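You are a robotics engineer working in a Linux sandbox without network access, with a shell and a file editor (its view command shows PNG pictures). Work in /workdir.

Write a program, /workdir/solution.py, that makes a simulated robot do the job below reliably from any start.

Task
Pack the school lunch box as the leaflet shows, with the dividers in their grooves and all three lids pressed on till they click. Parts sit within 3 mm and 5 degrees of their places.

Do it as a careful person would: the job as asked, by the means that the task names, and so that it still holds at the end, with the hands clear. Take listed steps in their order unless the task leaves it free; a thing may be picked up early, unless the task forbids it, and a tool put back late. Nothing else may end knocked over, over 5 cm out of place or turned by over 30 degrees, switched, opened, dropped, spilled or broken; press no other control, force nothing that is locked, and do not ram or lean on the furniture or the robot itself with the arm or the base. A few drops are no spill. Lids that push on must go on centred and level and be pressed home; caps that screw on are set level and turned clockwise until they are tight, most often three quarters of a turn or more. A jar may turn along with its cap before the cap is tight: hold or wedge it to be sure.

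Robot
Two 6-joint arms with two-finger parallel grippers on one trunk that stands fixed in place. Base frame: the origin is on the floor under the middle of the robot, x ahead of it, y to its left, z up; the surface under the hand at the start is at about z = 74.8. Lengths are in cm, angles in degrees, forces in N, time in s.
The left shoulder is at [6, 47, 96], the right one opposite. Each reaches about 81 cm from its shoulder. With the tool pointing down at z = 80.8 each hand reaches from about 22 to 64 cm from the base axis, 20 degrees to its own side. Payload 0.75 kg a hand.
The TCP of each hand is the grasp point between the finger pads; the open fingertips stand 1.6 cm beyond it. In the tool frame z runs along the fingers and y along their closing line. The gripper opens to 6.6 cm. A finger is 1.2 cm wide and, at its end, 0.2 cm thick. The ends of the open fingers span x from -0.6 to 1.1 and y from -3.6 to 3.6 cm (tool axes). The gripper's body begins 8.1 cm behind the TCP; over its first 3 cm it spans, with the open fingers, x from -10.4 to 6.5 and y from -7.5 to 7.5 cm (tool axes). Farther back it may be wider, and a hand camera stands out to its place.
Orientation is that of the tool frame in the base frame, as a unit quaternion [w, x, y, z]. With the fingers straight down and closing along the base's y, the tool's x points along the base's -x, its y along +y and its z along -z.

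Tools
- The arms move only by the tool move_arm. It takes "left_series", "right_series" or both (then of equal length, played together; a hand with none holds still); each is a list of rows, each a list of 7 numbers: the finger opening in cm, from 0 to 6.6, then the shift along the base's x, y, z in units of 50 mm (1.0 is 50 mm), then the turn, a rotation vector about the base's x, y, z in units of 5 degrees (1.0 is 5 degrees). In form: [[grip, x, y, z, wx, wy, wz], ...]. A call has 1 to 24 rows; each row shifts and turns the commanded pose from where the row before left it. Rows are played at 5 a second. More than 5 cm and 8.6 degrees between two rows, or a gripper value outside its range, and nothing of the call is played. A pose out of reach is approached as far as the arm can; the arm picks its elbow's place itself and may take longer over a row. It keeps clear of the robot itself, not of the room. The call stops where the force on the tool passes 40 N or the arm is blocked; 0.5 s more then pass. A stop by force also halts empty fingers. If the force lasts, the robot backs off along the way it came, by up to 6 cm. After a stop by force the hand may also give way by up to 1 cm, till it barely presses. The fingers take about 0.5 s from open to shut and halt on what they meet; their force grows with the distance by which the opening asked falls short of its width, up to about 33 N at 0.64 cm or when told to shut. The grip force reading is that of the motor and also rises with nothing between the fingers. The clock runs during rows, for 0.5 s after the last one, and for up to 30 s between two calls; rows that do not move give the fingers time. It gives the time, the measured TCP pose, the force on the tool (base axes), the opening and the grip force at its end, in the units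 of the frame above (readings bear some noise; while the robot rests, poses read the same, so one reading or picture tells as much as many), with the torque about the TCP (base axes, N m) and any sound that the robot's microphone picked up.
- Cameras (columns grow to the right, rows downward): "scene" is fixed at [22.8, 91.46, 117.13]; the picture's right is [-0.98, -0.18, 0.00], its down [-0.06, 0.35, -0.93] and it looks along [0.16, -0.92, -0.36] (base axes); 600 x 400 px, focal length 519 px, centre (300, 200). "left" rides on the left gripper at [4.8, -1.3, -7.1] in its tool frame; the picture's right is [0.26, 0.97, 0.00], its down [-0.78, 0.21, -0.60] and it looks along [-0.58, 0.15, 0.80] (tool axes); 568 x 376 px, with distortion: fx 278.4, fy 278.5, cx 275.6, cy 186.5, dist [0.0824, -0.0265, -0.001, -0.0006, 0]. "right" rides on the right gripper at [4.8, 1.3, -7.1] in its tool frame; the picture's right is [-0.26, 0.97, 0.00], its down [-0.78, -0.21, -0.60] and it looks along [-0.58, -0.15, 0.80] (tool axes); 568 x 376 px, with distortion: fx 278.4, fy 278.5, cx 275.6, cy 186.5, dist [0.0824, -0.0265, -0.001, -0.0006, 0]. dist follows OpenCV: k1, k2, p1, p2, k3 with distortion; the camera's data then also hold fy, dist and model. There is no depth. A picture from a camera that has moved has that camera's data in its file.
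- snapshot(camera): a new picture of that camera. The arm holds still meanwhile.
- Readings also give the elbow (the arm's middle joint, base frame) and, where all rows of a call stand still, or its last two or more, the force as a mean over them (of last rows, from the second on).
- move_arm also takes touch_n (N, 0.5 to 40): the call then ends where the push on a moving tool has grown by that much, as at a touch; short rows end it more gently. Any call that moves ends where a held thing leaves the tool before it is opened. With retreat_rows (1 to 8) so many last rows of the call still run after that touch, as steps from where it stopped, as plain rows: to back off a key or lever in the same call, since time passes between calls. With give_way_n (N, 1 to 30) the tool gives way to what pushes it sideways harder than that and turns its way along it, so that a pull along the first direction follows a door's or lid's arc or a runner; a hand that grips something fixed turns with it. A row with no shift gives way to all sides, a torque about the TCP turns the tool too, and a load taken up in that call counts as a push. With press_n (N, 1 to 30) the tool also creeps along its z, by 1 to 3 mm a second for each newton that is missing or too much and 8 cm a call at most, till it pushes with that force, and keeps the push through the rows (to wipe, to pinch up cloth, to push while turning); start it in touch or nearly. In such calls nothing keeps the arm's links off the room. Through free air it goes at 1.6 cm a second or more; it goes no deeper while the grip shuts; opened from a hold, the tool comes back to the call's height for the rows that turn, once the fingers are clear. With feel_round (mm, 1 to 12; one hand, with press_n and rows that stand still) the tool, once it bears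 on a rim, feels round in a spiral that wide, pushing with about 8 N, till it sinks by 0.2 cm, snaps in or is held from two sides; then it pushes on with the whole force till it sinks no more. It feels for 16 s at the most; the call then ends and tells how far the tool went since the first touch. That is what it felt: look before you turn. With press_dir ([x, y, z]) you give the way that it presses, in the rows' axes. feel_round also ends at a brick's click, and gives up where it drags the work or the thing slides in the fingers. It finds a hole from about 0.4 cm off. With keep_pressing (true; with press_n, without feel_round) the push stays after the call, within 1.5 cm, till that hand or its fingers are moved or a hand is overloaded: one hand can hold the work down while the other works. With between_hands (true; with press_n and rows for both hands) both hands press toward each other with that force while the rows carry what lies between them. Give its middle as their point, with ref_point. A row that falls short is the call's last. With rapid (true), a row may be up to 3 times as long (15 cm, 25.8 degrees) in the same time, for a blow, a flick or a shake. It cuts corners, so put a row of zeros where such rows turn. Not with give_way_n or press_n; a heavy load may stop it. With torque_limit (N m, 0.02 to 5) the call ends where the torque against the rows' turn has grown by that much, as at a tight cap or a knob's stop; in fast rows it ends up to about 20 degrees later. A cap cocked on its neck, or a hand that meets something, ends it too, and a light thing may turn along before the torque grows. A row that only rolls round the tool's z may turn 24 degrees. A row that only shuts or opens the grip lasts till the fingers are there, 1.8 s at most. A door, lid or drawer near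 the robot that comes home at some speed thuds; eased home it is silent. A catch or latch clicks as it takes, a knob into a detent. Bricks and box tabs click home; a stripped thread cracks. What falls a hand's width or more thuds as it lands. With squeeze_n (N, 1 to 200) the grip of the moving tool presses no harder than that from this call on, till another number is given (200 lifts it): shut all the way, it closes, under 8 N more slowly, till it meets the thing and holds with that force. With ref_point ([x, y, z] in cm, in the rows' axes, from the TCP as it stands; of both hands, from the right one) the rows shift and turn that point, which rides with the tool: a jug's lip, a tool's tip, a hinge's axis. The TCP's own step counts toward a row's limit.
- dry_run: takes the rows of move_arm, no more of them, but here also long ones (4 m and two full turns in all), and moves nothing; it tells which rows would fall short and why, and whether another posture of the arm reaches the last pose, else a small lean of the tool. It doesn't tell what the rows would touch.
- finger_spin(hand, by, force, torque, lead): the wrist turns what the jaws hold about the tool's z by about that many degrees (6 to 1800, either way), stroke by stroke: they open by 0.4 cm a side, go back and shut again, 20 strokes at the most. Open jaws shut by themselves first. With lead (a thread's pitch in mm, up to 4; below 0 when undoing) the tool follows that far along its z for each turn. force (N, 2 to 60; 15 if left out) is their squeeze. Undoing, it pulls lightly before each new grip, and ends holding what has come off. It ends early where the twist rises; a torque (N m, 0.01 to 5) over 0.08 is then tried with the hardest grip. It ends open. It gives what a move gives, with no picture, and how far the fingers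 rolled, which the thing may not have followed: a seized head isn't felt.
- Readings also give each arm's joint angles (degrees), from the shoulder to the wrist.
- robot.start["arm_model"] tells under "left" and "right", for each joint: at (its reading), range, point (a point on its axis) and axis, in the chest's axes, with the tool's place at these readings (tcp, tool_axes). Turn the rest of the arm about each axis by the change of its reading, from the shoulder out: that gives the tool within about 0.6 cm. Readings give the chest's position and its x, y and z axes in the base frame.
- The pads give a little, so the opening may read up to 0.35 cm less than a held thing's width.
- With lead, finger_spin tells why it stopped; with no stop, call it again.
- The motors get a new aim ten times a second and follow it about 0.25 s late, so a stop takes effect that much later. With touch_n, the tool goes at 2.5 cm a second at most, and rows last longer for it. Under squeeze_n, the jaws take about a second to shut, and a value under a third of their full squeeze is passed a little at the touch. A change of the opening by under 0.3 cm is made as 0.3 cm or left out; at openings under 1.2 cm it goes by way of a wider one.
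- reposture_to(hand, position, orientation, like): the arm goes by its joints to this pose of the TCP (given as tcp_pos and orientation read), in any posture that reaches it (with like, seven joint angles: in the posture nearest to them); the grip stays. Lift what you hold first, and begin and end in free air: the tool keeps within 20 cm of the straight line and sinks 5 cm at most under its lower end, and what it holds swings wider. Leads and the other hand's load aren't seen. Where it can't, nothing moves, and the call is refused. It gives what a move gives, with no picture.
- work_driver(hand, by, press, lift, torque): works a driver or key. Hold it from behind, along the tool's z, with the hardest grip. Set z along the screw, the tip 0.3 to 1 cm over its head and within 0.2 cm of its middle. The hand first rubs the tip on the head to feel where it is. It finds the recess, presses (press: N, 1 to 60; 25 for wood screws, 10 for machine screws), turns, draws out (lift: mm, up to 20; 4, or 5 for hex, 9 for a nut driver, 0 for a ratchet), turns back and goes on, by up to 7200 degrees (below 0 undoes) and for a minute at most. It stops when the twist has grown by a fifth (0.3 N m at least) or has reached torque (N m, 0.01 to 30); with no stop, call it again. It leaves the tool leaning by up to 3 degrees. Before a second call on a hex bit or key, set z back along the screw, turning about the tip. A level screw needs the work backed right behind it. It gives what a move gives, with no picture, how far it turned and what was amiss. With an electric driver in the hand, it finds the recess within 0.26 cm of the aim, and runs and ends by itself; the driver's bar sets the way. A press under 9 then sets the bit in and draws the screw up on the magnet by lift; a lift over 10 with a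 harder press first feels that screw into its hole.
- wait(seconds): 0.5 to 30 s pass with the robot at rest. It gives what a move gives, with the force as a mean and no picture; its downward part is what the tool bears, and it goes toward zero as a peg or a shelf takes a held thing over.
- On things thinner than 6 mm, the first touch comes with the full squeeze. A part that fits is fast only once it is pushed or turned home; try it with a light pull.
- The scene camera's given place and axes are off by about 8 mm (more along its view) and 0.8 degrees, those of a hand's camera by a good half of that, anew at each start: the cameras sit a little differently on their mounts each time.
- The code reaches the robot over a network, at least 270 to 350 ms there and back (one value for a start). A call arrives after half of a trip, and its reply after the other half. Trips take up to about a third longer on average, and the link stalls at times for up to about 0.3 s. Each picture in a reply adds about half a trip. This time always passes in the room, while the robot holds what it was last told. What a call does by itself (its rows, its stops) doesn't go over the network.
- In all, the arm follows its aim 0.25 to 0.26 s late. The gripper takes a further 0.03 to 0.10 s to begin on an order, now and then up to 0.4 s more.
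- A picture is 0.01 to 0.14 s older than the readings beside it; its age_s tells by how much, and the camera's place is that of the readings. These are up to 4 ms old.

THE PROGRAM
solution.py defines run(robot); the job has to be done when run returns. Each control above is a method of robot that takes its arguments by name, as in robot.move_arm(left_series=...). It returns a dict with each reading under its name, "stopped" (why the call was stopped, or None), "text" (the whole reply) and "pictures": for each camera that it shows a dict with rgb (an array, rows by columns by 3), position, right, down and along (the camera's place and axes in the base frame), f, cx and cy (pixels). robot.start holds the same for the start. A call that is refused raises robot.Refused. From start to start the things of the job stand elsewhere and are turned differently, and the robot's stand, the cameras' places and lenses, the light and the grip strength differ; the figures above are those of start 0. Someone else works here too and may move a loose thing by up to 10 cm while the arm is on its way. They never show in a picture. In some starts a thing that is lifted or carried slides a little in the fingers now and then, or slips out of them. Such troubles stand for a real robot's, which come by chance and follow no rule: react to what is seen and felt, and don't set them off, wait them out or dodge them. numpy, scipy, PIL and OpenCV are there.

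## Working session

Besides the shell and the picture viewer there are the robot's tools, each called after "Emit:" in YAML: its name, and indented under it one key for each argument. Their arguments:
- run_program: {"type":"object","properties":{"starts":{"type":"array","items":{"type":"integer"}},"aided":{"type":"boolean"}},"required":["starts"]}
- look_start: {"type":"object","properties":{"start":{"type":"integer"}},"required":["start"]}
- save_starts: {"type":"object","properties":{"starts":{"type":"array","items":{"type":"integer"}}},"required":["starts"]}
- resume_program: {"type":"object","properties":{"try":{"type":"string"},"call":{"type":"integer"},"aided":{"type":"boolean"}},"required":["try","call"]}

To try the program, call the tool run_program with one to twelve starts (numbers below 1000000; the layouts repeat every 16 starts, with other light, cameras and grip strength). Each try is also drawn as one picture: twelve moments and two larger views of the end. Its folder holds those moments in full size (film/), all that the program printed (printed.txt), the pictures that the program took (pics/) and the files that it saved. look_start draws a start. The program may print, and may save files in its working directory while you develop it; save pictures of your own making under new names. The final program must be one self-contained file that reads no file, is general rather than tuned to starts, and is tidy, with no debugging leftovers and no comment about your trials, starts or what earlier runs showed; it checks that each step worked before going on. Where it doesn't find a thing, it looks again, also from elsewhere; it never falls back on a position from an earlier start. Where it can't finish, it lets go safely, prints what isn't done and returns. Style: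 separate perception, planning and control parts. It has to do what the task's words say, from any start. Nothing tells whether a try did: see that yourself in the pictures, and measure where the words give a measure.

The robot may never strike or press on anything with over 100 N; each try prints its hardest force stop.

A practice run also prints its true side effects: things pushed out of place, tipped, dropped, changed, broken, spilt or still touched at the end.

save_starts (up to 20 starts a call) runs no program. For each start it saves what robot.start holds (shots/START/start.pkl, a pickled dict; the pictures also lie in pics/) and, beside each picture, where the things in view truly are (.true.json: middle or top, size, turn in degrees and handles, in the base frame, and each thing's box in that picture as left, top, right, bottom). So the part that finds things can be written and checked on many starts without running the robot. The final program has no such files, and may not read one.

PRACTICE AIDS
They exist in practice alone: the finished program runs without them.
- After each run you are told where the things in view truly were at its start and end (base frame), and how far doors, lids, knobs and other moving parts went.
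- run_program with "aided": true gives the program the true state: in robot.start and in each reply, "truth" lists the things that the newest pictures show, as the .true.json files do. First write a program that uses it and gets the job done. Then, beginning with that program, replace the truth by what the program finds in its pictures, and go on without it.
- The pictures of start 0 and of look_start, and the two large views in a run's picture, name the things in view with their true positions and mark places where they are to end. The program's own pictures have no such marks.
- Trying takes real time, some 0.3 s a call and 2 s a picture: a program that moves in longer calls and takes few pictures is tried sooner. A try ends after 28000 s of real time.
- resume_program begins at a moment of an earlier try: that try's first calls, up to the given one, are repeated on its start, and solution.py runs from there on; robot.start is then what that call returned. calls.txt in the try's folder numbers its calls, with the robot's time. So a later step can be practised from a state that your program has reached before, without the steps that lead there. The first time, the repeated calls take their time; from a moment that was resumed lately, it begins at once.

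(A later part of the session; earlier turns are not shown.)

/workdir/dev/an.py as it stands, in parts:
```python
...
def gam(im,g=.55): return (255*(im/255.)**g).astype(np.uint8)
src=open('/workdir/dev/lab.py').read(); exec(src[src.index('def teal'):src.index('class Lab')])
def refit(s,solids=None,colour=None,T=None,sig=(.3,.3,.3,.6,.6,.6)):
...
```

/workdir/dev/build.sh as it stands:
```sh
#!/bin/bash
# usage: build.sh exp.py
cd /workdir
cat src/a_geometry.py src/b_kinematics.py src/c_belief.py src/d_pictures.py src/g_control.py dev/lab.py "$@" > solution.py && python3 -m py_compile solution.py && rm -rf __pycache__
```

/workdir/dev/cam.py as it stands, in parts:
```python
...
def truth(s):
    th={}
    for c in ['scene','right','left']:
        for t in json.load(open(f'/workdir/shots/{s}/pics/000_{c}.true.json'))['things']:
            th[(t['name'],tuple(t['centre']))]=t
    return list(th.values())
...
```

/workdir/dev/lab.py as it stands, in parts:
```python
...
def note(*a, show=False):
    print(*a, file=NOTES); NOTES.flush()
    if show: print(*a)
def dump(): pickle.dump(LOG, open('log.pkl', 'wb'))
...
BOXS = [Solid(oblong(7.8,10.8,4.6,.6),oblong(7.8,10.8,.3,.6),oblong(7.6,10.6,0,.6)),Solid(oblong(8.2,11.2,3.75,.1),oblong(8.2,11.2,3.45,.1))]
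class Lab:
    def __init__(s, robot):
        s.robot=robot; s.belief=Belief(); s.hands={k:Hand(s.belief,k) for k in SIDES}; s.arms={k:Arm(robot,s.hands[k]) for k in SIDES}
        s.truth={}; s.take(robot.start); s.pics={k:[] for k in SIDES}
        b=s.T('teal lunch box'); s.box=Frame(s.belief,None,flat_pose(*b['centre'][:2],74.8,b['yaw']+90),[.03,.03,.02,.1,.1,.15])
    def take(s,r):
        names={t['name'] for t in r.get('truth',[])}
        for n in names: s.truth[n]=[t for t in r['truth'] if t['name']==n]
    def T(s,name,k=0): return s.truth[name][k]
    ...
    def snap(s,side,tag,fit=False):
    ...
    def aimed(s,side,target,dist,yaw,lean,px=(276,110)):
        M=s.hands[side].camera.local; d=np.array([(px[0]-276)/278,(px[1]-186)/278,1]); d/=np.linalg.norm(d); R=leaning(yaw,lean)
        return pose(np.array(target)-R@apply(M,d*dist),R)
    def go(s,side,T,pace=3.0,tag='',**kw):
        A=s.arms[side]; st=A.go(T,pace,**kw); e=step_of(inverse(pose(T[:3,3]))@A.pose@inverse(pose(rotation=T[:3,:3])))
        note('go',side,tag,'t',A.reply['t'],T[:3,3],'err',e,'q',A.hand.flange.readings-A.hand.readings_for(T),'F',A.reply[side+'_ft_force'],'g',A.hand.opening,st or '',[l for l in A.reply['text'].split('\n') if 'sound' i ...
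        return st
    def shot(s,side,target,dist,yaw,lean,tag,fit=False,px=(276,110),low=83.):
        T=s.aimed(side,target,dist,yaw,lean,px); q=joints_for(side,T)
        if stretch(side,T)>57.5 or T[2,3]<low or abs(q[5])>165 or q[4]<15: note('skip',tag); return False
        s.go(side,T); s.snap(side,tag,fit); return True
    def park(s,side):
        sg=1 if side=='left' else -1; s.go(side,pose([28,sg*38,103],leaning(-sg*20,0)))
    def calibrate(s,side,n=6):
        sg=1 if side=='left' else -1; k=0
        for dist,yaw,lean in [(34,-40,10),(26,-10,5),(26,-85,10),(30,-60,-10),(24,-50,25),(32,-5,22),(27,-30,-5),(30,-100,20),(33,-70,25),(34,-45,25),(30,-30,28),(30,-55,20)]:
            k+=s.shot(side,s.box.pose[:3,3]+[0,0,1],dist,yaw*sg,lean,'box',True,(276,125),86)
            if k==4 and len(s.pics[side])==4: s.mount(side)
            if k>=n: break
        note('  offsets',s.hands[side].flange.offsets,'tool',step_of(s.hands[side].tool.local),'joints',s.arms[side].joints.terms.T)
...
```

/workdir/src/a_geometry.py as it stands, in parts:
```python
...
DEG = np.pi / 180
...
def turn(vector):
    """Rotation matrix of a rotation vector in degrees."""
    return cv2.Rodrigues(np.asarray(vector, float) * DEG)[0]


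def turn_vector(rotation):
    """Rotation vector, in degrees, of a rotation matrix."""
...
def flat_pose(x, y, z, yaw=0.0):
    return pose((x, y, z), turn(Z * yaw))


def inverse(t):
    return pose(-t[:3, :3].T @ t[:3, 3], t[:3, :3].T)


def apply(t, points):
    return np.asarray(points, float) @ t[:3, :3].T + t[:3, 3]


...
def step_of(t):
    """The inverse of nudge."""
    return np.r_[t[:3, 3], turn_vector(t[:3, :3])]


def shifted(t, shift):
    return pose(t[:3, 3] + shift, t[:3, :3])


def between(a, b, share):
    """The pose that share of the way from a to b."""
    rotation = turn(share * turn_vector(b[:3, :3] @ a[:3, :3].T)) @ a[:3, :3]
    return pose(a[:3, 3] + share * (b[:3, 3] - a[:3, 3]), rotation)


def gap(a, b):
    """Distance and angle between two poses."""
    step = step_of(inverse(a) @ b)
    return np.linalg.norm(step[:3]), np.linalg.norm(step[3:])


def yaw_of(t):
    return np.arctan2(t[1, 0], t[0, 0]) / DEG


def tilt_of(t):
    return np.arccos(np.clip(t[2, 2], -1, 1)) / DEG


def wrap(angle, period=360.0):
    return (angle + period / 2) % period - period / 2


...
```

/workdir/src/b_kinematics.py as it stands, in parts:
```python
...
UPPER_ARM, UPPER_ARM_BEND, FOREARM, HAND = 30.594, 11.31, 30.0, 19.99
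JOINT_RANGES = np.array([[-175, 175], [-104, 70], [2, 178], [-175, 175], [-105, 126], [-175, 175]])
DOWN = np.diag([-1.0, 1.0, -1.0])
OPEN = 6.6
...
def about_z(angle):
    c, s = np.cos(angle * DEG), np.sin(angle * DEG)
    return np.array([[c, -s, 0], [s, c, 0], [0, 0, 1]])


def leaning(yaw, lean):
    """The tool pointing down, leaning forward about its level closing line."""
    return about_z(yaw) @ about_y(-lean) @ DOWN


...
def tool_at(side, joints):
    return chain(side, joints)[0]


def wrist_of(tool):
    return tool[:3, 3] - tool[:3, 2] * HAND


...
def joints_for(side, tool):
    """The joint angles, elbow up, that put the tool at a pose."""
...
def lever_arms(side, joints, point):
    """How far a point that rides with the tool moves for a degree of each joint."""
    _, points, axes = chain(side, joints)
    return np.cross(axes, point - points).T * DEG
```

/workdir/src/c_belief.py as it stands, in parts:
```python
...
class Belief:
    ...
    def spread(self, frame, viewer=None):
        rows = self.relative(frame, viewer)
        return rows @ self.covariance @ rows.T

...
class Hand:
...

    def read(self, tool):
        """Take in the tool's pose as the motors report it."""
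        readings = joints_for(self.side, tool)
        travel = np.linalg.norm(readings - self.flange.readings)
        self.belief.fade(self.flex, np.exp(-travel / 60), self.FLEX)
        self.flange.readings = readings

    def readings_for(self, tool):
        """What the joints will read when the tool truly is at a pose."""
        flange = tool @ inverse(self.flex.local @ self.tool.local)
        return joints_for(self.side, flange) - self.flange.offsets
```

```bash
cd /workdir && cat >> src/b_kinematics.py <<'EOF'


def within_range(joints, margin=8.0):
    """Whether joint angles keep off their stops, and the wrist off its dead centre."""
    inside = (joints > JOINT_RANGES[:, 0] + margin) & (joints < JOINT_RANGES[:, 1] - margin)
    return inside.all() and joints[4] > margin


def yaw_and_lean(tool):
    """The tool's turn about the vertical, and the rotation vector of its lean after that turn."""
    rotation = tool[:3, :3] @ DOWN
    axis = np.cross(rotation[2], Z)
    lean = axis / (np.linalg.norm(axis) + 1e-12) * tilt_of(rotation)
    return yaw_of(rotation @ turn(-lean)), lean


def line(start, goal):
    """Close poses on the straight way from one pose to another."""
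    distance, angle = gap(start, goal)
    return [between(start, goal, share) for share in np.linspace(0, 1, int(max(distance, angle / 3)) + 2)]


def sweep(side, start, goal):
    """Close poses along which the wrist goes straight and the hand turns the way its joints allow."""
    (yaw, lean), (last_yaw, last_lean) = yaw_and_lean(start), yaw_and_lean(goal)
    short = wrap(last_yaw - yaw)
    for swing in (short, short - np.copysign(360, short)):
        count = int(max(gap(start, goal)[0] / 1.5, abs(swing) / 4, np.linalg.norm(last_lean - lean) / 3)) + 2
        path = []
        for share in np.linspace(0, 1, count):
            rotation = about_z(yaw + share * swing) @ turn(lean + share * (last_lean - lean)) @ DOWN
            position = (1 - share) * wrist_of(start) + share * wrist_of(goal) + HAND * rotation[:, 2]
            position[2] = (1 - share) * start[2, 3] + share * goal[2, 3]
            path.append(pose(position, rotation))
        joints = np.array([joints_for(side, tool) for tool in path])
        if np.abs(np.diff(joints, axis=0)).max() < 60 and all(within_range(q, 5.0) for q in joints[1:-1]):
            return path
    return None
EOF
python3 - <<'EOF'
s=open('/workdir/src/c_belief.py').read()
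s=s.replace('''    def read(self, tool):
        """Take in the tool's pose as the motors report it."""
        readings = joints_for(self.side, tool)
        travel''','''    def read(self, readings):
        """Take in the joint angles as the motors report them."""
        travel''')
open('/workdir/src/c_belief.py','w').write(s)
EOF
cat > src/g_control.py <<'EOF'


# =============================================================================
# Control: moving the arms
# =============================================================================
class Joints:
    """Sag and friction of an arm's soft joints, learnt from where the arm comes to rest."""
    STIFFNESS = np.array([2.0, 4.4, 3.9, 0.6, 1.2, 0.25])  # N m a degree
    FRICTION = np.array([0.19, 1.2, 0.55, 0.25, 0.35, 0.33])  # degrees by which a joint trails
    STILL = np.array([0.05, 0.08, 0.12, 0.12, 0.12, 0.2])  # a smaller turn isn't asked for

    def __init__(self):
        self.terms = np.c_[[0, 0.35, 0.25, 0, 0, 0], self.FRICTION]
        self.spread = np.array([np.diag([0.5 * f, 0.15 * f]) ** 2 for f in self.FRICTION])

    def aim(self, angles, senses):
        """The command under which joints that turn in those senses arrive at those angles."""
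        sag = self.terms[:, 0] + [0, 1.6 * np.sin((angles[1] + UPPER_ARM_BEND) * DEG), 0, 0, 0, 0]
        return angles - sag + self.terms[:, 1] * senses

    def learn(self, misses, senses, travel):
        for j, friction in enumerate(self.FRICTION):
            self.spread[j, 0, 0] += (0.03 + 0.2 * friction * min(travel / 40, 1)) ** 2
            if senses[j]:
                row = np.array([1, -senses[j]])
                gain = self.spread[j] @ row / (row @ self.spread[j] @ row + 0.1 ** 2)
                self.terms[j] += gain * np.clip(misses[j], -friction, friction)
                self.spread[j] -= np.outer(gain, row @ self.spread[j])


def paced(costs):
    """Where along a path each row ends, if a row may cost one: gentle at both ends."""
    total = max(costs.sum(), 1e-6)
    count = int(total) + 3
    rows = np.arange(count)
    speeds = np.minimum(np.minimum((rows + 1) / 2, 0.15 * 2.0 ** (count - 1 - rows)), 1)
    while speeds.sum() < total:
        speeds = np.insert(speeds, len(speeds) // 2, 1)
    marks = np.cumsum(speeds) / speeds.sum() * total
    return np.interp(marks, np.r_[0, np.cumsum(costs)], np.arange(len(costs) + 1))


class Arm:
    """Moves one hand along true poses."""

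    def __init__(self, robot, hand):
        self.robot, self.hand, self.side = robot, hand, hand.side
        self.joints = Joints()
        self.grip = OPEN
        self.read(robot.start)
        self.command = tool_at(self.side, self.joints.aim(hand.flange.readings, 0))

    @property
    def pose(self):
        return self.hand.tool.pose

    def read(self, reply):
        """The joint angles come rounded; the tool's place refines them."""
        self.reply = reply
        mirror = -1 if self.side == "left" else 1
        angles = np.array(reply[self.side + "_joint angles"])[[0, 1, 3, 4, 5, 6]] * [mirror, 1, 1, mirror, 1, mirror]
        place = tool_at(self.side, angles)[:3, 3]
        self.hand.read(angles + np.linalg.pinv(lever_arms(self.side, angles, place), 0.1)
                       @ (reply[self.side + "_tcp_pos"] - place))
        self.hand.opening = reply[self.side + "_gripper_width"]

    def play(self, commands, **options):
        """Send commanded poses as rows; tells why they were stopped, if so."""
        rows = []
        for command in commands:
            shift = command[:3, 3] - self.command[:3, 3]
            rotation = turn_vector(command[:3, :3] @ self.command[:3, :3].T)
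            count = int(max(np.linalg.norm(shift) / 4.8, np.linalg.norm(rotation) / 8.4)) + 1
            rows += [[float(self.grip), *map(float, np.r_[shift, rotation] / 5 / count)]] * count
            self.command = command
        for part in np.array_split(np.array(rows), (len(rows) + 23) // 24):
            self.read(self.robot.move_arm(**{self.side + "_series": part.tolist()}, **options))
            if self.reply["stopped"]:
                self.command = tool_at(self.side, self.hand.flange.readings)
                return self.reply["stopped"]
        return None

    def follow(self, path, pace=3.5, free=True, **options):
        """Go along close true poses by so many cm a row, making up for sag and friction."""
        start = self.hand.flange.readings
        joints = np.array([self.hand.readings_for(tool) for tool in path])
        steps = np.array([gap(a, b) for a, b in zip(path, path[1:])])
        costs = np.max([steps[:, 0] / pace, steps[:, 1] / (2.2 * pace),
                        np.abs(np.diff(joints, axis=0)).max(1) / (3 * pace)], axis=0)
        anchor, senses, commands = start.copy(), np.zeros(6), []
        for at in paced(costs):
            angles = np.array([np.interp(at, np.arange(len(path)), joint) for joint in joints.T])
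            moving = np.abs(angles - anchor) > Joints.STILL
            senses[moving], anchor[moving] = np.sign(angles - anchor)[moving], angles[moving]
            commands.append(tool_at(self.side, self.joints.aim(angles, senses)))
        commands += [commands[-1]] * 2 + [tool_at(self.side, self.joints.aim(angles, 0))]
        stopped = self.play(commands, **options)
        if free and not stopped:
            self.joints.learn(self.hand.flange.readings - angles, senses, np.linalg.norm(angles - start))
        return stopped

    def go(self, target, pace=1.0, **options):
        return self.follow(line(self.pose, target), pace, **options)

    def push(self, force):
        """Press straight down with about that force, and let up again."""
        angles = self.hand.flange.readings
        torques = -lever_arms(self.side, angles, tool_at(self.side, angles)[:3, 3])[2] / DEG / 100
        resting = self.joints.aim(angles, 0)
        loaded = self.joints.aim(angles, np.clip(torques * 20, -1, 1)) + force * torques / Joints.STIFFNESS
        shares = [0.25, 0.5, 0.7, 0.85, 1, 1, 1, 1]
        stopped = self.play([tool_at(self.side, resting + share * (loaded - resting)) for share in shares])
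        self.pressed = self.reply
        self.play([tool_at(self.side, self.joints.aim(self.hand.flange.readings, 0))] * 2)
        return stopped

    def set_grip(self, opening, rows=3, **options):
        self.grip = opening
        return self.play([self.command] * rows, **options)
EOF
python3 - <<'EOF'
s=open('/workdir/dev/lab.py').read()
s=s.replace("A=s.arms[side]; st=A.go(T,pace,**kw);","A=s.arms[side]; st=A.follow(sweep(side,A.pose,T) if pace>=3 else line(A.pose,T),pace,**kw);")
s=s.replace("""st or '',[l for l in A.reply['text'].split('\\n') if 'sound' in l or 'heard' in l or 'click' in l] or '')""","""extra(A.reply))""")
s=s.replace("class Lab:","""def extra(r): return [l for l in r['text'].split('\\n') if not l.startswith(('t:','left','right','chest','stops so'))] or ''
PINCH=np.array([.45,0,1.0])
class Lab:""")
s+='''
    def show(s,name,k=None):
        for t in (s.truth[name] if k is None else [s.T(name,k)]):
            b=s.box.pose; note('   truth',name,t['centre'],t['yaw'],t['tilt'],t['foot_top_z'],'in box',apply(inverse(b),t['centre']))
    def near(s,name,p): return min(s.truth[name],key=lambda t:np.linalg.norm(np.array(t['centre'])-p))
    def grip(s,side,w,rows=4,**kw):
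        A=s.arms[side]; A.set_grip(w,rows,**kw); note('grip',side,w,'t',A.reply['t'],'g',A.hand.opening,'f',A.reply[side+'_finger_force'],A.pose[:3,3],A.reply[side+'_ft_force'],extra(A.reply))
    def push(s,side,f):
        A=s.arms[side]; p=A.pose[:3,3]; A.push(f); r=A.pressed; note('push',side,f,'t',r['t'],'moved',A.pose[:3,3]-p,'F',r[side+'_ft_force'],extra(r),extra(A.reply))
    def tool(s,point,yaw,lean):
        R=leaning(yaw,lean); return pose(np.array(point)-R@PINCH,R)
    def travel(s,side,T,z=88.):
        A=s.arms[side]
        if A.pose[2,3]<z-.5: s.go(side,shifted(A.pose,Z*(z-A.pose[2,3])),2.,tag='up')
        s.go(side,shifted(T,Z*max(0,z-T[2,3])),3.5,tag='over')
        if T[2,3]<z: s.go(side,T,2.,tag='down')
    def fine(s,side,T):
        for _ in range(3):
            d,a=gap(s.arms[side].pose,T)
            if d<.09 and a<.5: break
            s.go(side,T,.5,tag='fine')
    def watch(s,side):
        sg=1 if side=='left' else -1
        s.go(side,s.aimed(side,s.box.pose[:3,3]+[0,0,3],36,-sg*85,22,(276,120)))
'''
open('/workdir/dev/lab.py','w').write(s)
EOF
cat > dev/x3.py <<'EOF'
def run(robot):
    L=Lab(robot)
    try: work(L)
    finally: dump()
def drag(L,side,shift):
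    sg=1 if side=='left' else -1
    T=L.tool(apply(L.box.pose,[-7.65,0,4.0]),yaw_of(L.box.pose)-sg*90,10)
    L.grip(side,3.0); L.travel(side,shifted(T,Z*2.5)); L.fine(side,shifted(T,Z*2.5)); L.go(side,T,.6); L.grip(side,0); L.snap(side,'drag')
    L.go(side,shifted(T,shift),1.2,tag='drag',free=False); L.snap(side,'drag'); L.grip(side,3.0); L.go(side,shifted(L.arms[side].pose,Z*8),2); L.grip(side,6.6)
    L.shot(side,L.box.pose[:3,3]+shift,28,-sg*40,10,'box',True,(276,125))
def divider(L,side,name,k,slot,swing,lean,off,err=(0,0,0)):
    A=L.arms[side]; other='right' if side=='left' else 'left'
    t=sorted(L.truth[name+' start'],key=lambda t:t['centre'][0])[k]; c=np.array(t['centre']); long='long' in name
    yaw=t['yaw']+(-swing if long else -90)
    plate=c-[.25 if long else 0,0,0]; pinch=plate+about_z(yaw)@[off,0,.55]
    T=L.tool(pinch,yaw,lean); L.grip(side,2.6); L.travel(side,shifted(T,Z*3)); L.fine(side,shifted(T,Z*3)); L.snap(side,'pre '+name); L.go(side,T,.7); L.grip(side,0)
    G=inverse(flat_pose(*plate,t['yaw']))@A.pose
    L.go(side,shifted(A.pose,Z*7),1.,tag='lift'); L.snap(side,'held '+name)
    want=lambda z:L.box.pose@flat_pose(slot[0]+err[0],slot[1]+err[1],z+2.05,swing+err[2])
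    T=want(5.2)@G; L.travel(side,T,90); L.fine(side,T)
    for _ in range(2):
        L.snap(other,'watch '+name,True); L.snap(side,'over '+name); t=L.near(name,want(5.2)[:3,3]); note('   held',t)
        P=flat_pose(*t['centre'],t['yaw'])@pose([-.25 if long else 0,0,0]); note('   err',step_of(inverse(want(5.2))@P))
        G=inverse(P)@A.pose; L.go(side,want(5.2)@G,.5)
    L.go(side,want(3.4)@G,.4,tag='enter',free=False); L.snap(other,'enter '+name,True); L.show(name)
    L.go(side,want(.3)@G,.5,tag='home',free=False); L.snap(other,'home '+name,True); L.show(name)
    L.push(side,10); L.snap(other,'pushed '+name,True); L.show(name)
    L.grip(side,2.0); L.go(side,shifted(A.pose,Z*8),1.5); L.snap(other,'done '+name,True); L.show(name); L.show('teal lunch box')
def work(L):
    for n in ('long divider','short divider'): L.truth[n+' start']=L.truth[n]
    L.park('right'); L.calibrate('left'); drag(L,'left',np.array([-10,-2,0.])); L.park('left'); L.calibrate('right'); L.watch('right')
    divider(L,'left','long divider',0,(0,3.6),90,15,-2.5)
    divider(L,'left','long divider',1,(0,-3.6),-90,20,-2.5)
    divider(L,'left','short divider',0,(0,7.125),0,0,0)
    divider(L,'left','short divider',1,(0,-7.125),0,22,0)
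    L.travel('left',pose([30,30,100],leaning(-20,0))); L.snap('right','end',True)
EOF
dev/build.sh dev/x3.py
```

```text
(no output)
```

Emit:
run_program:
  starts: [5,21]
  aided: true

```text
start 5: the program ran to its end; ended at 340 s after 176 calls; force stops 0; side effects: none; picture: runs/009_start5/film.png
truly, at the start (base frame, cm): teal lunch box middle [46.2, 3.8, 77.1], turned -90.0 degrees; long divider middle [34.7, 38.8, 78.0], turned 0.0 degrees; short divider middle [34.4, 24.6, 78.0], turned 0.0 degrees; long divider middle [39.0, 38.8, 78.0], turned 0.0 degrees; short divider middle [38.7, 24.6, 78.0], turned 0.0 degrees; freezer block middle [56.2, -20.8, 76.8], turned 3.0 degrees; sandwich quarter middle [31.0, -14.8, 77.4], turned -8.0 degrees; sandwich quarter middle [34.7, -38.1, 77.4], turned -87.0 degrees; purple snack pot middle [47.6, -17.2, 78.5], turned -87.0 degrees; yellow snack pot middle [48.0, -27.0, 78.5], turned -87.0 degrees; satsuma middle [28.7, -30.5, 77.0], turned 156.0 degrees; chocolate muffin middle [40.8, -31.6, 78.3], turned -87.0 degrees; purple pot lid middle [56.9, -36.4, 76.6], turned -87.0 degrees; yellow pot lid middle [48.4, -36.8, 76.6], turned -87.0 degrees; lunch box lid middle [51.4, 33.8, 78.5], turned -90.0 degrees; grey snack board middle [45.2, -27.1, 75.4], turned -87.0 degrees
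truly, at the end (base frame, cm): teal lunch box middle [36.7, 1.3, 77.1], turned -89.0 degrees; long divider middle [36.6, 5.1, 77.2], turned 91.0 degrees; short divider middle [37.5, 7.9, 79.0], turned 1.0 degrees; long divider middle [36.8, -2.5, 77.2], turned -89.0 degrees; short divider middle [36.8, -5.8, 77.2], turned 1.0 degrees; freezer block middle [56.2, -20.8, 76.8], turned 3.0 degrees; sandwich quarter middle [31.0, -14.8, 77.4], turned -8.0 degrees; sandwich quarter middle [34.7, -38.1, 77.4], turned -87.0 degrees; purple snack pot middle [47.6, -17.2, 78.5], turned -87.0 degrees; yellow snack pot middle [48.0, -27.0, 78.5], turned -87.0 degrees; satsuma middle [28.7, -30.5, 77.0], turned 156.0 degrees; chocolate muffin middle [40.8, -31.6, 78.3], turned -87.0 degrees; purple pot lid middle [56.9, -36.4, 76.6], turned -87.0 degrees; yellow pot lid middle [48.4, -36.8, 76.6], turned -87.0 degrees; lunch box lid middle [51.7, 33.7, 78.5], turned -90.0 degrees; grey snack board middle [45.2, -27.1, 75.4], turned -87.0 degrees
box moved [36.6  2.  74.8]
box moved [36.7  1.3 74.8]

start 21: the program ran to its end; ended at 339 s after 168 calls; force stops 0; side effects: none; picture: runs/009_start21/film.png
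truly, at the start (base frame, cm): teal lunch box middle [46.2, 3.8, 77.1], turned -90.0 degrees; long divider middle [34.7, 38.8, 78.0], turned 0.0 degrees; short divider middle [34.4, 24.6, 78.0], turned 0.0 degrees; long divider middle [39.0, 38.8, 78.0], turned 0.0 degrees; short divider middle [38.7, 24.6, 78.0], turned 0.0 degrees; freezer block middle [56.2, -20.8, 76.8], turned 3.0 degrees; sandwich quarter middle [31.0, -14.8, 77.4], turned -8.0 degrees; sandwich quarter middle [34.7, -38.1, 77.4], turned -87.0 degrees; purple snack pot middle [47.6, -17.2, 78.5], turned -87.0 degrees; yellow snack pot middle [48.0, -27.0, 78.5], turned -87.0 degrees; satsuma middle [28.7, -30.5, 77.0], turned 156.0 degrees; chocolate muffin middle [40.8, -31.6, 78.3], turned -87.0 degrees; purple pot lid middle [56.9, -36.4, 76.6], turned -87.0 degrees; yellow pot lid middle [48.4, -36.8, 76.6], turned -87.0 degrees; lunch box lid middle [51.4, 33.8, 78.5], turned -90.0 degrees; grey snack board middle [45.2, -27.1, 75.4], turned -87.0 degrees
truly, at the end (base frame, cm): teal lunch box middle [37.4, -0.6, 77.1], turned -88.0 degrees; long divider middle [37.3, 3.3, 77.2], turned 92.0 degrees; short divider middle [37.2, 6.2, 78.9], turned 2.0 degrees; long divider middle [37.3, -1.3, 77.7], turned -6.0 degrees; short divider middle [37.5, -6.4, 78.6], turned 2.0 degrees; freezer block middle [56.2, -20.8, 76.8], turned 3.0 degrees; sandwich quarter middle [31.1, -15.3, 77.4], turned -4.0 degrees; sandwich quarter middle [34.7, -38.1, 77.4], turned -87.0 degrees; purple snack pot middle [47.6, -17.2, 78.5], turned -87.0 degrees; yellow snack pot middle [48.0, -27.0, 78.5], turned -87.0 degrees; satsuma middle [28.7, -30.5, 77.0], turned 156.0 degrees; chocolate muffin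 middle [40.8, -31.6, 78.3], turned -87.0 degrees; yellow pot lid middle [48.4, -36.8, 76.6], turned -87.0 degrees; lunch box lid middle [51.7, 33.7, 78.5], turned -90.0 degrees; grey snack board middle [45.2, -27.1, 75.4], turned -87.0 degrees; white draining board middle [46.6, 33.7, 76.0], turned -90.0 degrees
box moved [36.6  2.1 74.8]
box moved [37.1  1.4 74.8]
box moved [36.7  1.7 74.8]
box moved [37.3  0.8 74.8]
box moved [37.4 -0.6 74.8]
```

```bash
cd /workdir && grep -v "^skip" runs/009_start5/notes.txt | sed 's/  */ /g' | cut -c1-200 | head -120
```

```text
go right t 3.5 [ 28. -38. 103.] err [ 0.04 -0.02 -0.15 -0.27 0.47 0.04] q [-0.02 0.45 -0.07 -0.07 0.16 -0.05] F [4.6, 1.6, 4.0] g 6.6 
go left t 6.7 [35. 10.22 97.89] err [-0.1 -0.04 -0.15 0.13 0.11 -0.22] q [-0.11 0.11 0.11 -0.03 -0.05 0.11] F [1.5, -2.1, 0.5] g 6.6 
fit left 116 130 [ 0.26 -1.93 0.5 -1.59 -1.1 -1.21] chi 1.7
go left t 10.0 [39.2 3.46 91.85] err [-0.1 -0.07 -0.03 0.05 -0.08 0.15] q [-0.17 0.01 0.05 0.12 -0.03 -0.34] F [7.9, -11.8, 1.2] g 6.6 
fit left 207 212 [ 0.26 -0.06 -0.21 -0.05 -1.15 0.03] chi 5.4
go left t 14.6 [43.65 11.91 91.23] err [ 0.02 0.11 -0.05 -0.09 -0.1 -0. ] q [ 0.12 -0.17 0.4 -0.05 -0.35 0.18] F [0.1, 1.3, -0.5] g 6.6 
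fit left 145 146 [-0.29 0.06 -0.03 0.23 -0.15 0.11] chi 3.5
go left t 18.3 [38.13 10.68 87.26] err [ 0.11 -0.08 0.09 -0.17 0.01 0.06] q [ 0.09 0.07 -0.27 -0.24 0.08 0.18] F [2.2, -3.4, -0.6] g 6.6 
fit left 122 139 [ 0.1 -0.03 0.14 -0.07 -0.28 -0.04] chi 3.1
mount left 97 104 chi 4.8
 offsets [ 0.69 0.58 -1.02 -0.69 2.49 0.15] tool [-0.12 0.03 0.05 -0.04 0.09 0. ] mount [ 0.46 0.2 -0.34 0.27 0.44 -0.23]
go left t 22.6 [30.85 2.47 93.19] err [-0.07 0.12 -0.1 0.31 0.13 0.44] q [-0.06 0.1 0.01 0.02 0.39 -0.39] F [-2.9, 7.9, -4.1] g 6.6 
fit left 170 172 [-0.17 -0.18 0.01 -0.16 -0.08 -0.11] chi 3.8
go left t 28.5 [46.05 17.24 92.25] err [-0.12 0.14 0.11 0.13 -0.08 -0.19] q [ 0.03 -0.38 0.36 0.16 0.06 0.15] F [0.0, 0.0, 0.7] g 6.6 
fit left 196 230 [-0.04 0.07 -0.01 0.03 -0.09 -0.03] chi 0.6
 offsets [ 0.76 0.54 -1.06 -0.76 2.66 0.24] tool [-0.16 0.03 0.1 -0.06 0.07 0. ] joints [[-0.07 0.23 0.6 -0.01 0.03 -0.03]
 [ 0.18 1.16 0.52 0.27 0.3 0.28]]
grip left 3.0 t 30.7 g 3.01 f 0.0 [46.02 17.41 92.34] [-0.8, 0.6, -1.1] 
go left over t 33.7 [38.53 3.54 88. ] err [ 0.07 -0.06 0.1 0. -0.17 0.02] q [-0.03 0.05 -0.29 0.16 0.12 -0.12] F [6.6, -8.5, 0.8] g 3.01 
go left down t 36.3 [38.53 3.54 82.35] err [ 0.04 -0.03 -0.13 -0.02 -0.03 0.18] q [ 0. 0.17 -0.05 0.02 -0.18 -0.17] F [4.2, -6.8, -0.7] g 3.01 
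go left fine t 38.3 [38.53 3.54 82.35] err [-0.04 0.09 -0.08 0.27 0.22 0.04] q [ 0.03 0.1 -0.05 0.03 0.3 -0.07] F [-5.0, 6.9, -1.7] g 3.01 
go left fine t 40.5 [38.53 3.54 82.35] err [ 0.16 -0.11 0.11 -0.32 -0.42 0.07] q [ 0.01 -0.07 -0.07 0.13 -0.39 -0.07] F [4.4, -4.8, -0.7] g 3.01 
go left fine t 42.5 [38.53 3.54 82.35] err [ 0.06 0. 0.1 0.04 -0.1 0.01] q [ 0.02 -0.04 -0.13 0.13 0.13 -0.07] F [-5.8, 6.6, -1.9] g 3.01 
go left t 45.3 [38.53 3.54 79.85] err [ 0.03 0.02 0.06 -0.02 -0.03 0.1 ] q [ 0.03 -0.08 0.04 0.02 -0. -0.09] F [2.4, -2.6, -1.5] g 3.01 
grip left 0 t 47.1 g 0.65 f 20.2 [38.58 3.53 79.92] [2.3, -2.9, -0.4] 
go left drag t 51.1 [28.53 1.54 79.85] err [ 0.12 0.07 0.08 -0.02 -0.23 -0.04] q [ 0.09 -0.15 0.11 0.23 -0.09 0.01] F [2.0, -4.1, 0.3] g 0.65 
grip left 3.0 t 53.4 g 2.94 f 0.1 [28.67 1.63 79.94] [-3.3, 8.0, -2.4] 
go left t 56.4 [28.67 1.63 87.94] err [-0. -0.09 -0.01 -0.07 0.02 -0.32] q [-0.01 0.13 -0.21 -0.12 0.05 0.35] F [-0.3, -0.9, -1.8] g 2.94 
grip left 6.6 t 58.1 g 6.57 f 0.0 [28.7 1.57 87.94] [0.5, -1.5, -2.0] 
go left t 61.8 [27.8 5.92 91.63] err [-0.03 0.16 -0.02 0.14 0.02 0.1 ] q [ 0.03 -0.18 0.3 0.06 0.02 -0.1 ] F [-0.8, 3.3, -2.6] g 6.57 
box moved [36.6 2. 74.8]
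fit left 118 149 [-0.03 -0.14 0.03 -0.18 0.03 0.22] chi 2.1
go left t 66.4 [ 28. 38. 103.] err [ 0.12 -0.2 -0.06 -0.4 -0.18 -0.39] q [-0.06 0.17 -0.02 -0.31 -0.46 0.36] F [-4.0, 2.0, -1.6] g 6.57 
go right t 70.6 [25.39 -4.44 97.89] err [-0.12 0.12 0.03 -0.03 0.09 -0.01] q [ 0.18 0.16 -0.31 0.05 0.23 0.16] F [1.1, 5.3, 2.5] g 6.6 
fit right 122 142 [-1.14 -0.03 -0.82 0.13 1.94 0.02] chi 1.1
go right t 74.1 [29.52 2.13 91.8 ] err [ 0.07 0.09 0.45 0.73 -0.27 -0.1 ] q [-0.05 -0.54 0.13 0.04 -0.36 0.07] F [6.8, 16.3, 3.9] g 6.6 
fit right 158 196 [0.51 0.15 0.1 0.04 1.39 0.37] chi 12.3
go right t 78.8 [34. -6.12 91.32] err [-0.02 -0.05 -0.28 -0.25 0.07 0.13] q [ 0.02 0.24 0.13 -0.08 -0.12 -0.1 ] F [2.6, 3.9, -2.2] g 6.6 
fit right 147 151 [-0.42 -0.03 -0.21 -0.32 0.18 0.22] chi 4.0
go right t 82.7 [28.53 -4.78 87.25] err [-0.04 -0.07 -0.11 -0.11 0.13 -0.21] q [ 0.01 0.05 0.11 -0.04 0.03 0.26] F [2.6, 5.8, 0.5] g 6.6 
fit right 97 145 [-0.14 0.14 -0.04 0.26 0.05 0.2 ] chi 3.2
mount right 98 104 chi 1.4
 offsets [ 1.39 -0.07 -0.15 -2.56 -0.79 1.81] tool [ 0.07 -0.05 -0.03 0.05 -0.06 0. ] mount [-0.49 0.04 0.04 -0.13 -0.35 0.05]
go right t 86.6 [20.87 3.37 93.37] err [-0.12 0.08 0.1 -0.04 0.16 -0.04] q [ 0.09 0.13 -0.47 0.19 0.41 -0.06] F [0.8, 3.5, 1.0] g 6.6 
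fit right 172 173 [-0.11 -0. 0.27 0.17 -0.54 -0.21] chi 9.4
go right t 92.4 [ 36.43 -11.8 92.47] err [ 0.02 -0.27 -0.15 -0.23 0.11 -0.06] q [-0.24 -0.07 0.37 -0.07 -0.02 -0.16] F [2.4, 1.6, -1.7] g 6.6 
fit right 224 239 [ 0.07 0.09 -0.22 -0.27 -0.22 -0.17] chi 5.7
 offsets [ 1.06 -0.15 -0.02 -2.16 -0.9 1.17] tool [ 0.06 0.03 -0.04 0.05 -0.06 0. ] joints [[ 0.02 0.66 0.2 -0.05 0.15 0.14]
 [ 0.17 1.23 0.43 0.24 0.29 0.27]]
go right t 95.5 [ 31.98 -15.65 98.58] err [ 0.02 0.08 -0.09 0.2 -0.28 0.19] q [ 0.07 0.02 0.21 0.09 -0.52 -0.31] F [5.7, 4.5, 2.1] g 6.6 
grip left 2.6 t 97.3 g 2.57 f 0.0 [ 28.18 37.82 102.93] [-1.6, 2.6, 0.1] 
go left over t 101.3 [34.45 41.12 88. ] err [-0.01 0.01 -0.31 0.03 0.32 0.02] q [-0. 0.57 0.05 -0.05 -0.29 0.09] F [4.9, -0.4, -2.5] g 2.57 
go left down t 103.7 [34.45 41.12 82.63] err [ 0.15 0. 0.12 0.06 -0.13 -0.02] q [-0.04 -0.06 -0.29 0.19 0.18 -0.22] F [3.5, -0.9, -6.6] g 2.57 
go left fine t 105.7 [34.45 41.12 82.63] err [-0.11 -0.02 0.06 -0.14 0.27 -0.22] q [ 0.06 -0.07 -0.03 -0.01 0.46 0.18] F [-4.0, -1.3, -6.9] g 2.57 
go left fine t 107.7 [34.45 41.12 82.63] err [ 0.1 0.05 0.09 -0. -0.26 -0.08] q [ 0.1 -0.12 -0.09 0. -0. 0.18] F [2.3, -0.3, -2.9] g 2.57 
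go left fine t 109.7 [34.45 41.12 82.63] err [-0.01 -0.04 -0.01 0.09 0.12 -0.1 ] q [-0.14 0.06 -0.09 0.19 0.11 -0.22] F [-0.6, 0.1, -5.8] g 2.57 
go left t 112.9 [34.45 41.12 79.63] err [ 0.14 0.06 0.1 0.11 -0.15 0.23] q [ 0.05 -0.13 -0.16 0.23 0.04 -0.4 ] F [3.1, -0.1, -7.5] g 2.57 
grip left 0 t 114.7 g 0.19 f 19.9 [34.57 41.16 79.75] [2.3, -0.9, 0.1] 
go left lift t 118.1 [34.57 41.16 86.75] err [ 0.07 0.04 0.34 0.1 -0.77 -0.1 ] q [ 0.01 -0.79 0.12 0.12 -0.09 0.06] F [-4.7, 0.1, 2.5] g 0.19 
go left up t 120.7 [34.63 41.2 90. ] err [ 0.14 0. -0.05 0.04 -0.03 -0.18] q [-0.01 0.3 -0.25 0.04 -0.04 0.16] F [1.0, -1.0, 0.1] g 0.19 
go left over t 125.9 [34.23 5.68 90. ] err [-0.17 0.14 -0.07 -0. 0.52 0.36] q [ 0.07 -0.15 0.31 -0.49 0.12 -0.09] F [-2.1, 3.7, -3.4] g 0.19 
go left down t 128.7 [34.23 5.68 83.81] err [-0.04 0.08 -0.09 0.18 0.34 0.09] q [ 0.08 0.1 -0.06 -0.3 0.25 0.21] F [-5.0, 8.3, -2.1] g 0.19 
go left fine t 130.7 [34.23 5.68 83.81] err [ 0.06 -0.11 -0.01 -0.26 -0.08 0.25] q [ 0.01 0.11 -0.16 0. -0.15 -0.29] F [1.8, -2.3, -2.4] g 0.19 
go left fine t 132.9 [34.23 5.68 83.81] err [ 0.01 -0.11 -0. -0.2 -0.01 -0.31] q [-0.01 0.02 -0.04 -0.1 -0.25 0.31] F [0.9, -3.0, -2.2] g 0.19 
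go left fine t 134.9 [34.23 5.68 83.81] err [-0.04 0.03 0.01 0.09 0.13 0.19] q [-0.01 0.01 -0.07 -0.1 0.24 -0.09] F [0.6, -1.1, -0.5] g 0.19 
fit right 108 155 [-0.05 0.02 0.05 -0.03 -0.06 -0.15] chi 1.6
 held {'name': 'long divider', 'centre': [36.5, 6.1, 82.2], 'size': [0.8, 14.9, 4.1], 'yaw': 91.0, 'tilt': 1, 'foot_top_z': [80.1, 84.4]}
 err [ 0.27 0.09 0.15 -0.05 0.04 0.7 ]
go left t 137.8 [34.28 5.47 83.68] err [-0.02 -0.11 0.08 -0.17 0.24 0.16] q [ 0.02 0.05 -0.31 -0.38 0.22 0.11] F [0.9, 0.0, -1.4] g 0.19 
fit right 106 154 [-0.01 -0.02 0.02 -0.05 -0.07 -0.11] chi 0.8
 held {'name': 'long divider', 'centre': [36.6, 5.7, 82.2], 'size': [0.8, 14.9, 4.1], 'yaw': 90.0, 'tilt': 1, 'foot_top_z': [80.0, 84.3]}
 err [-0.13 -0.01 0.15 -0.05 0.04 -0.28]
go left t 140.8 [34.25 5.48 83.61] err [-0.01 0.22 -0.15 0.18 0.07 0.23] q [ 0.1 -0.06 0.42 0.09 -0.13 -0.21] F [-2.9, 5.5, -3.0] g 0.19 
go left enter t 143.6 [34.25 5.48 81.81] err [-0.01 0.17 -0.07 0.46 0.1 0.03] q [0.04 0.07 0.01 0.08 0.37 0.05] F [-4.3, 8.6, -3.3] g 0.19 
fit right 122 156 [-0.02 0.13 0. -0.2 -0.05 0.01] chi 5.4
 truth long divider [36.5, 6.0, 80.2] 90.0 1 [78.0, 82.3] in box [-0.09 4.02 5.4 ]
 truth long divider [39.3, 38.8, 78.0] 0.0 0 [76.0, 80.1] in box [ 2.87 36.8 3.18]
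go left home t 147.2 [34.25 5.48 78.71] err [ 0.08 -0.02 0.19 0.01 -0.12 -0.13] q [ 0.04 -0.15 -0.11 0.07 0.19 0.18] F [0.5, -3.6, -1.1] g 0.19 
fit right 127 153 [ 0.08 -0.11 -0.04 -0.14 0.02 -0.01] chi 4.2
 truth long divider [36.6, 5.8, 77.3] 90.0 0 [75.2, 79.4] in box [0.01 3.82 2.5 ]
 truth long divider [39.3, 38.8, 78.0] 0.0 0 [76.0, 80.1] in box [ 2.87 36.8 3.18]
push left 10 t 150.1 moved [-0.05 0.09 -0.1 ] F [1.6, -2.9, 14.2] 
fit right 128 154 [ 0.01 -0.01 0. -0.11 -0.02 -0.03] chi 0.4
 truth long divider [36.6, 5.9, 77.3] 90.0 0 [75.2, 79.3] in box [0.01 3.92 2.5 ]
 truth long divider [39.3, 38.8, 78.0] 0.0 0 [76.0, 80.1] in box [ 2.87 36.8 3.19]
grip left 2.0 t 153.5 g 2.01 f 0.0 [34.29 5.51 78.85] [2.6, -5.0, -1.9] 
go left t 156.5 [34.29 5.51 86.85] err [-0.13 0.07 0.11 -0.2 0.12 -0.25] q [-0. -0.42 0.47 -0.24 -0.24 0.3 ] F [1.8, -4.9, 0.0] g 2.01 
fit right 149 155 [ 0. -0.01 0.03 0. -0.07 -0.09] chi 0.6
 truth long divider [36.6, 5.9, 77.2] 90.0 0 [75.2, 79.3] in box [0.01 3.92 2.4 ]
 truth long divider [39.3, 38.8, 78.0] 0.0 0 [76.0, 80.1] in box [ 2.86 36.81 3.19]
 truth teal lunch box [36.6, 2.0, 77.1] -90.0 0 [74.8, 79.4] in box [-0. 0.02 2.3 ]
grip left 2.6 t 158.8 g 2.6 f 0.0 [34.17 5.58 86.99] [-2.0, 3.5, -2.6] 
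go left up t 160.8 [34.17 5.58 88. ] err [ 0.01 -0.03 0. -0.02 0.06 0.2 ] q [ 0.01 0.09 -0.17 -0.07 0.13 -0.14] F [-2.2, 3.4, -1.3] g 2.6 
go left over t 165.2 [38.75 36.38 88. ] err [ 0.06 -0.06 0.04 -0.22 -0.25 0.1 ] q [ 0.01 -0.11 -0. -0.07 -0.19 -0.1 ] F [-2.4, 0.7, -0.9] g 2.6 
go left down t 167.8 [38.75 36.38 82.64] err [ 0.08 0.1 -0.19 0.46 0.07 -0. ] q [ 0.02 0.5 -0.19 0.43 0.06 -0.28] F [-3.3, 2.1, -5.2] g 2.6 
go left fine t 169.8 [38.75 36.38 82.64] err [ 0.1 -0.02 0.21 -0.22 -0.29 -0.31] q [ 0.05 -0.39 0.04 0.04 -0.13 0.32] F [-4.5, 3.9, -0.6] g 2.6 
go left fine t 171.8 [38.75 36.38 82.64] err [ 0.04 0.04 -0.1 0.05 0. -0.07] q [ 0.06 0.17 -0.01 0.11 -0.15 0.02] F [-1.4, -1.4, -1.4] g 2.6 
go left fine t 173.8 [38.75 36.38 82.64] err [ 0.09 0.01 0.06 -0.07 -0.24 0.04] q [ 0.06 -0.09 -0.02 0.09 -0.11 -0.08] F [-0.4, -1.4, -0.9] g 2.6 
go left t 177.0 [38.75 36.38 79.64] err [-0.01 0.04 0.02 -0.07 0.02 -0.02] q [ 0.08 -0.08 0.06 -0.06 -0.04 0.14] F [-0.3, 0.8, -3.1] g 2.6 
grip left 0 t 178.8 g 0.19 f 19.7 [38.75 36.4 79.67] [-0.7, 0.2, -0.6] 
go left lift t 182.2 [38.75 36.4 86.67] err [ 0.1 -0.07 0.05 -0.17 -0.09 -0.09] q [ 0.02 0. -0.18 -0.09 -0.03 0.17] F [-1.0, 3.0, -2.3] g 0.19 
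go left up t 185.0 [38.85 36.33 90. ] err [-0.04 -0.02 -0.01 -0.02 -0.04 0.1 ] q [-0.05 -0.05 0.08 -0.02 -0.03 -0.16] F [1.9, -1.8, -1.6] g 0.19 
go left over t 189.4 [34.22 -1.64 90. ] err [-0.25 0.12 -0.05 0.14 0.2 -0.09] q [-0.14 -0.33 0.65 -0.11 -0.09 -0.07] F [1.1, -3.8, 1.1] g 0.19 
go left down t 192.0 [34.22 -1.64 83.72] err [ 0.14 0.1 -0.16 0.05 -0.08 0.26] q [ 0.14 0.14 0.07 0.15 -0.14 -0.23] F [3.1, -6.9, -1.0] g 0.19 
go left fine t 194.1 [34.22 -1.64 83.72] err [-0.09 0.04 -0.1 0.26 0.05 -0.12] q [-0.08 0.07 0.06 0.04 0.12 0.07] F [-1.0, 0.4, -2.1] g 0.19 
go left fine t 196.1 [34.22 -1.64 83.72] err [ 0.1 -0.06 0.12 -0.01 -0.1 0.04] q [ 0.04 0.1 -0.41 0.05 0.26 0.07] F [5.1, -11.7, -0.5] g 0.19 
go left fine t 198.1 [34.22 -1.64 83.72] err [ 0.08 -0.04 0.09 -0. -0.08 0.02] q [ 0.03 0.07 -0.29 0.05 0.18 0.07] F [4.0, -7.4, -0.1] g 0.19 
fit right 111 155 [-0. -0. 0.01 -0.03 -0.03 -0.08] chi 0.3
 held {'name': 'long divider', 'centre': [36.9, -1.9, 82.3], 'size': [0.8, 14.9, 4.1], 'yaw': -90.0, 'tilt': 0, 'foot_top_z': [80.2, 84.3]}
 err [ 0.03 0.28 0.25 0.05 -0.03 -0.26]
go left t 201.0 [34.03 -1.66 83.56] err [-0.15 -0.09 0.07 -0.09 0.23 -0.22] q [-0.09 -0.08 -0.06 -0.31 0.05 0.28] F [-4.7, 10.1, -2.8] g 0.19 
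fit right 99 155 [-0.01 -0.01 0. -0. -0.03 -0.03] chi 0.1
 held {'name': 'long divider', 'centre': [36.5, -2.0, 82.1], 'size': [0.8, 14.9, 4.1], 'yaw': -90.0, 'tilt': 0, 'foot_top_z': [80.0, 84.2]}
 err [ 0.13 -0.12 0.05 0.05 -0.03 -0.26]
go left t 203.9 [34. -1.64 83.58] err [-0.05 -0.08 0.11 -0.06 -0.07 0.15] q [-0.1 0. -0.21 0.04 0.21 -0.21] F [1.6, -3.6, -1.2] g 0.19 
go left enter t 206.9 [34. -1.64 81.78] err [ 0.15 0.08 -0.04 0.08 -0.04 0.23] q [ 0.15 0.1 -0.1 0.07 0.09 -0.08] F [-0.3, 3.4, -1.1] g 0.19 
fit right 117 155 [ 0.03 0.04 0.01 0.01 -0.06 0.07] chi 0.9
 truth long divider [36.6, 5.9, 77.2] 91.0 0 [75.2, 79.3] in box [0.01 3.92 2.4 ]
 truth long divider [36.8, -1.7, 80.2] -89.0 0 [78.1, 82.3] in box [ 0.18 -3.68 5.4 ]
go left home t 210.6 [34. -1.63 78.68] err [ 0.08 -0.01 0.16 -0.03 -0.15 0.21] q [ 0.02 -0.07 -0.15 0.13 0.21 -0.2 ] F [1.3, -3.9, 0.3] g 0.19 
```

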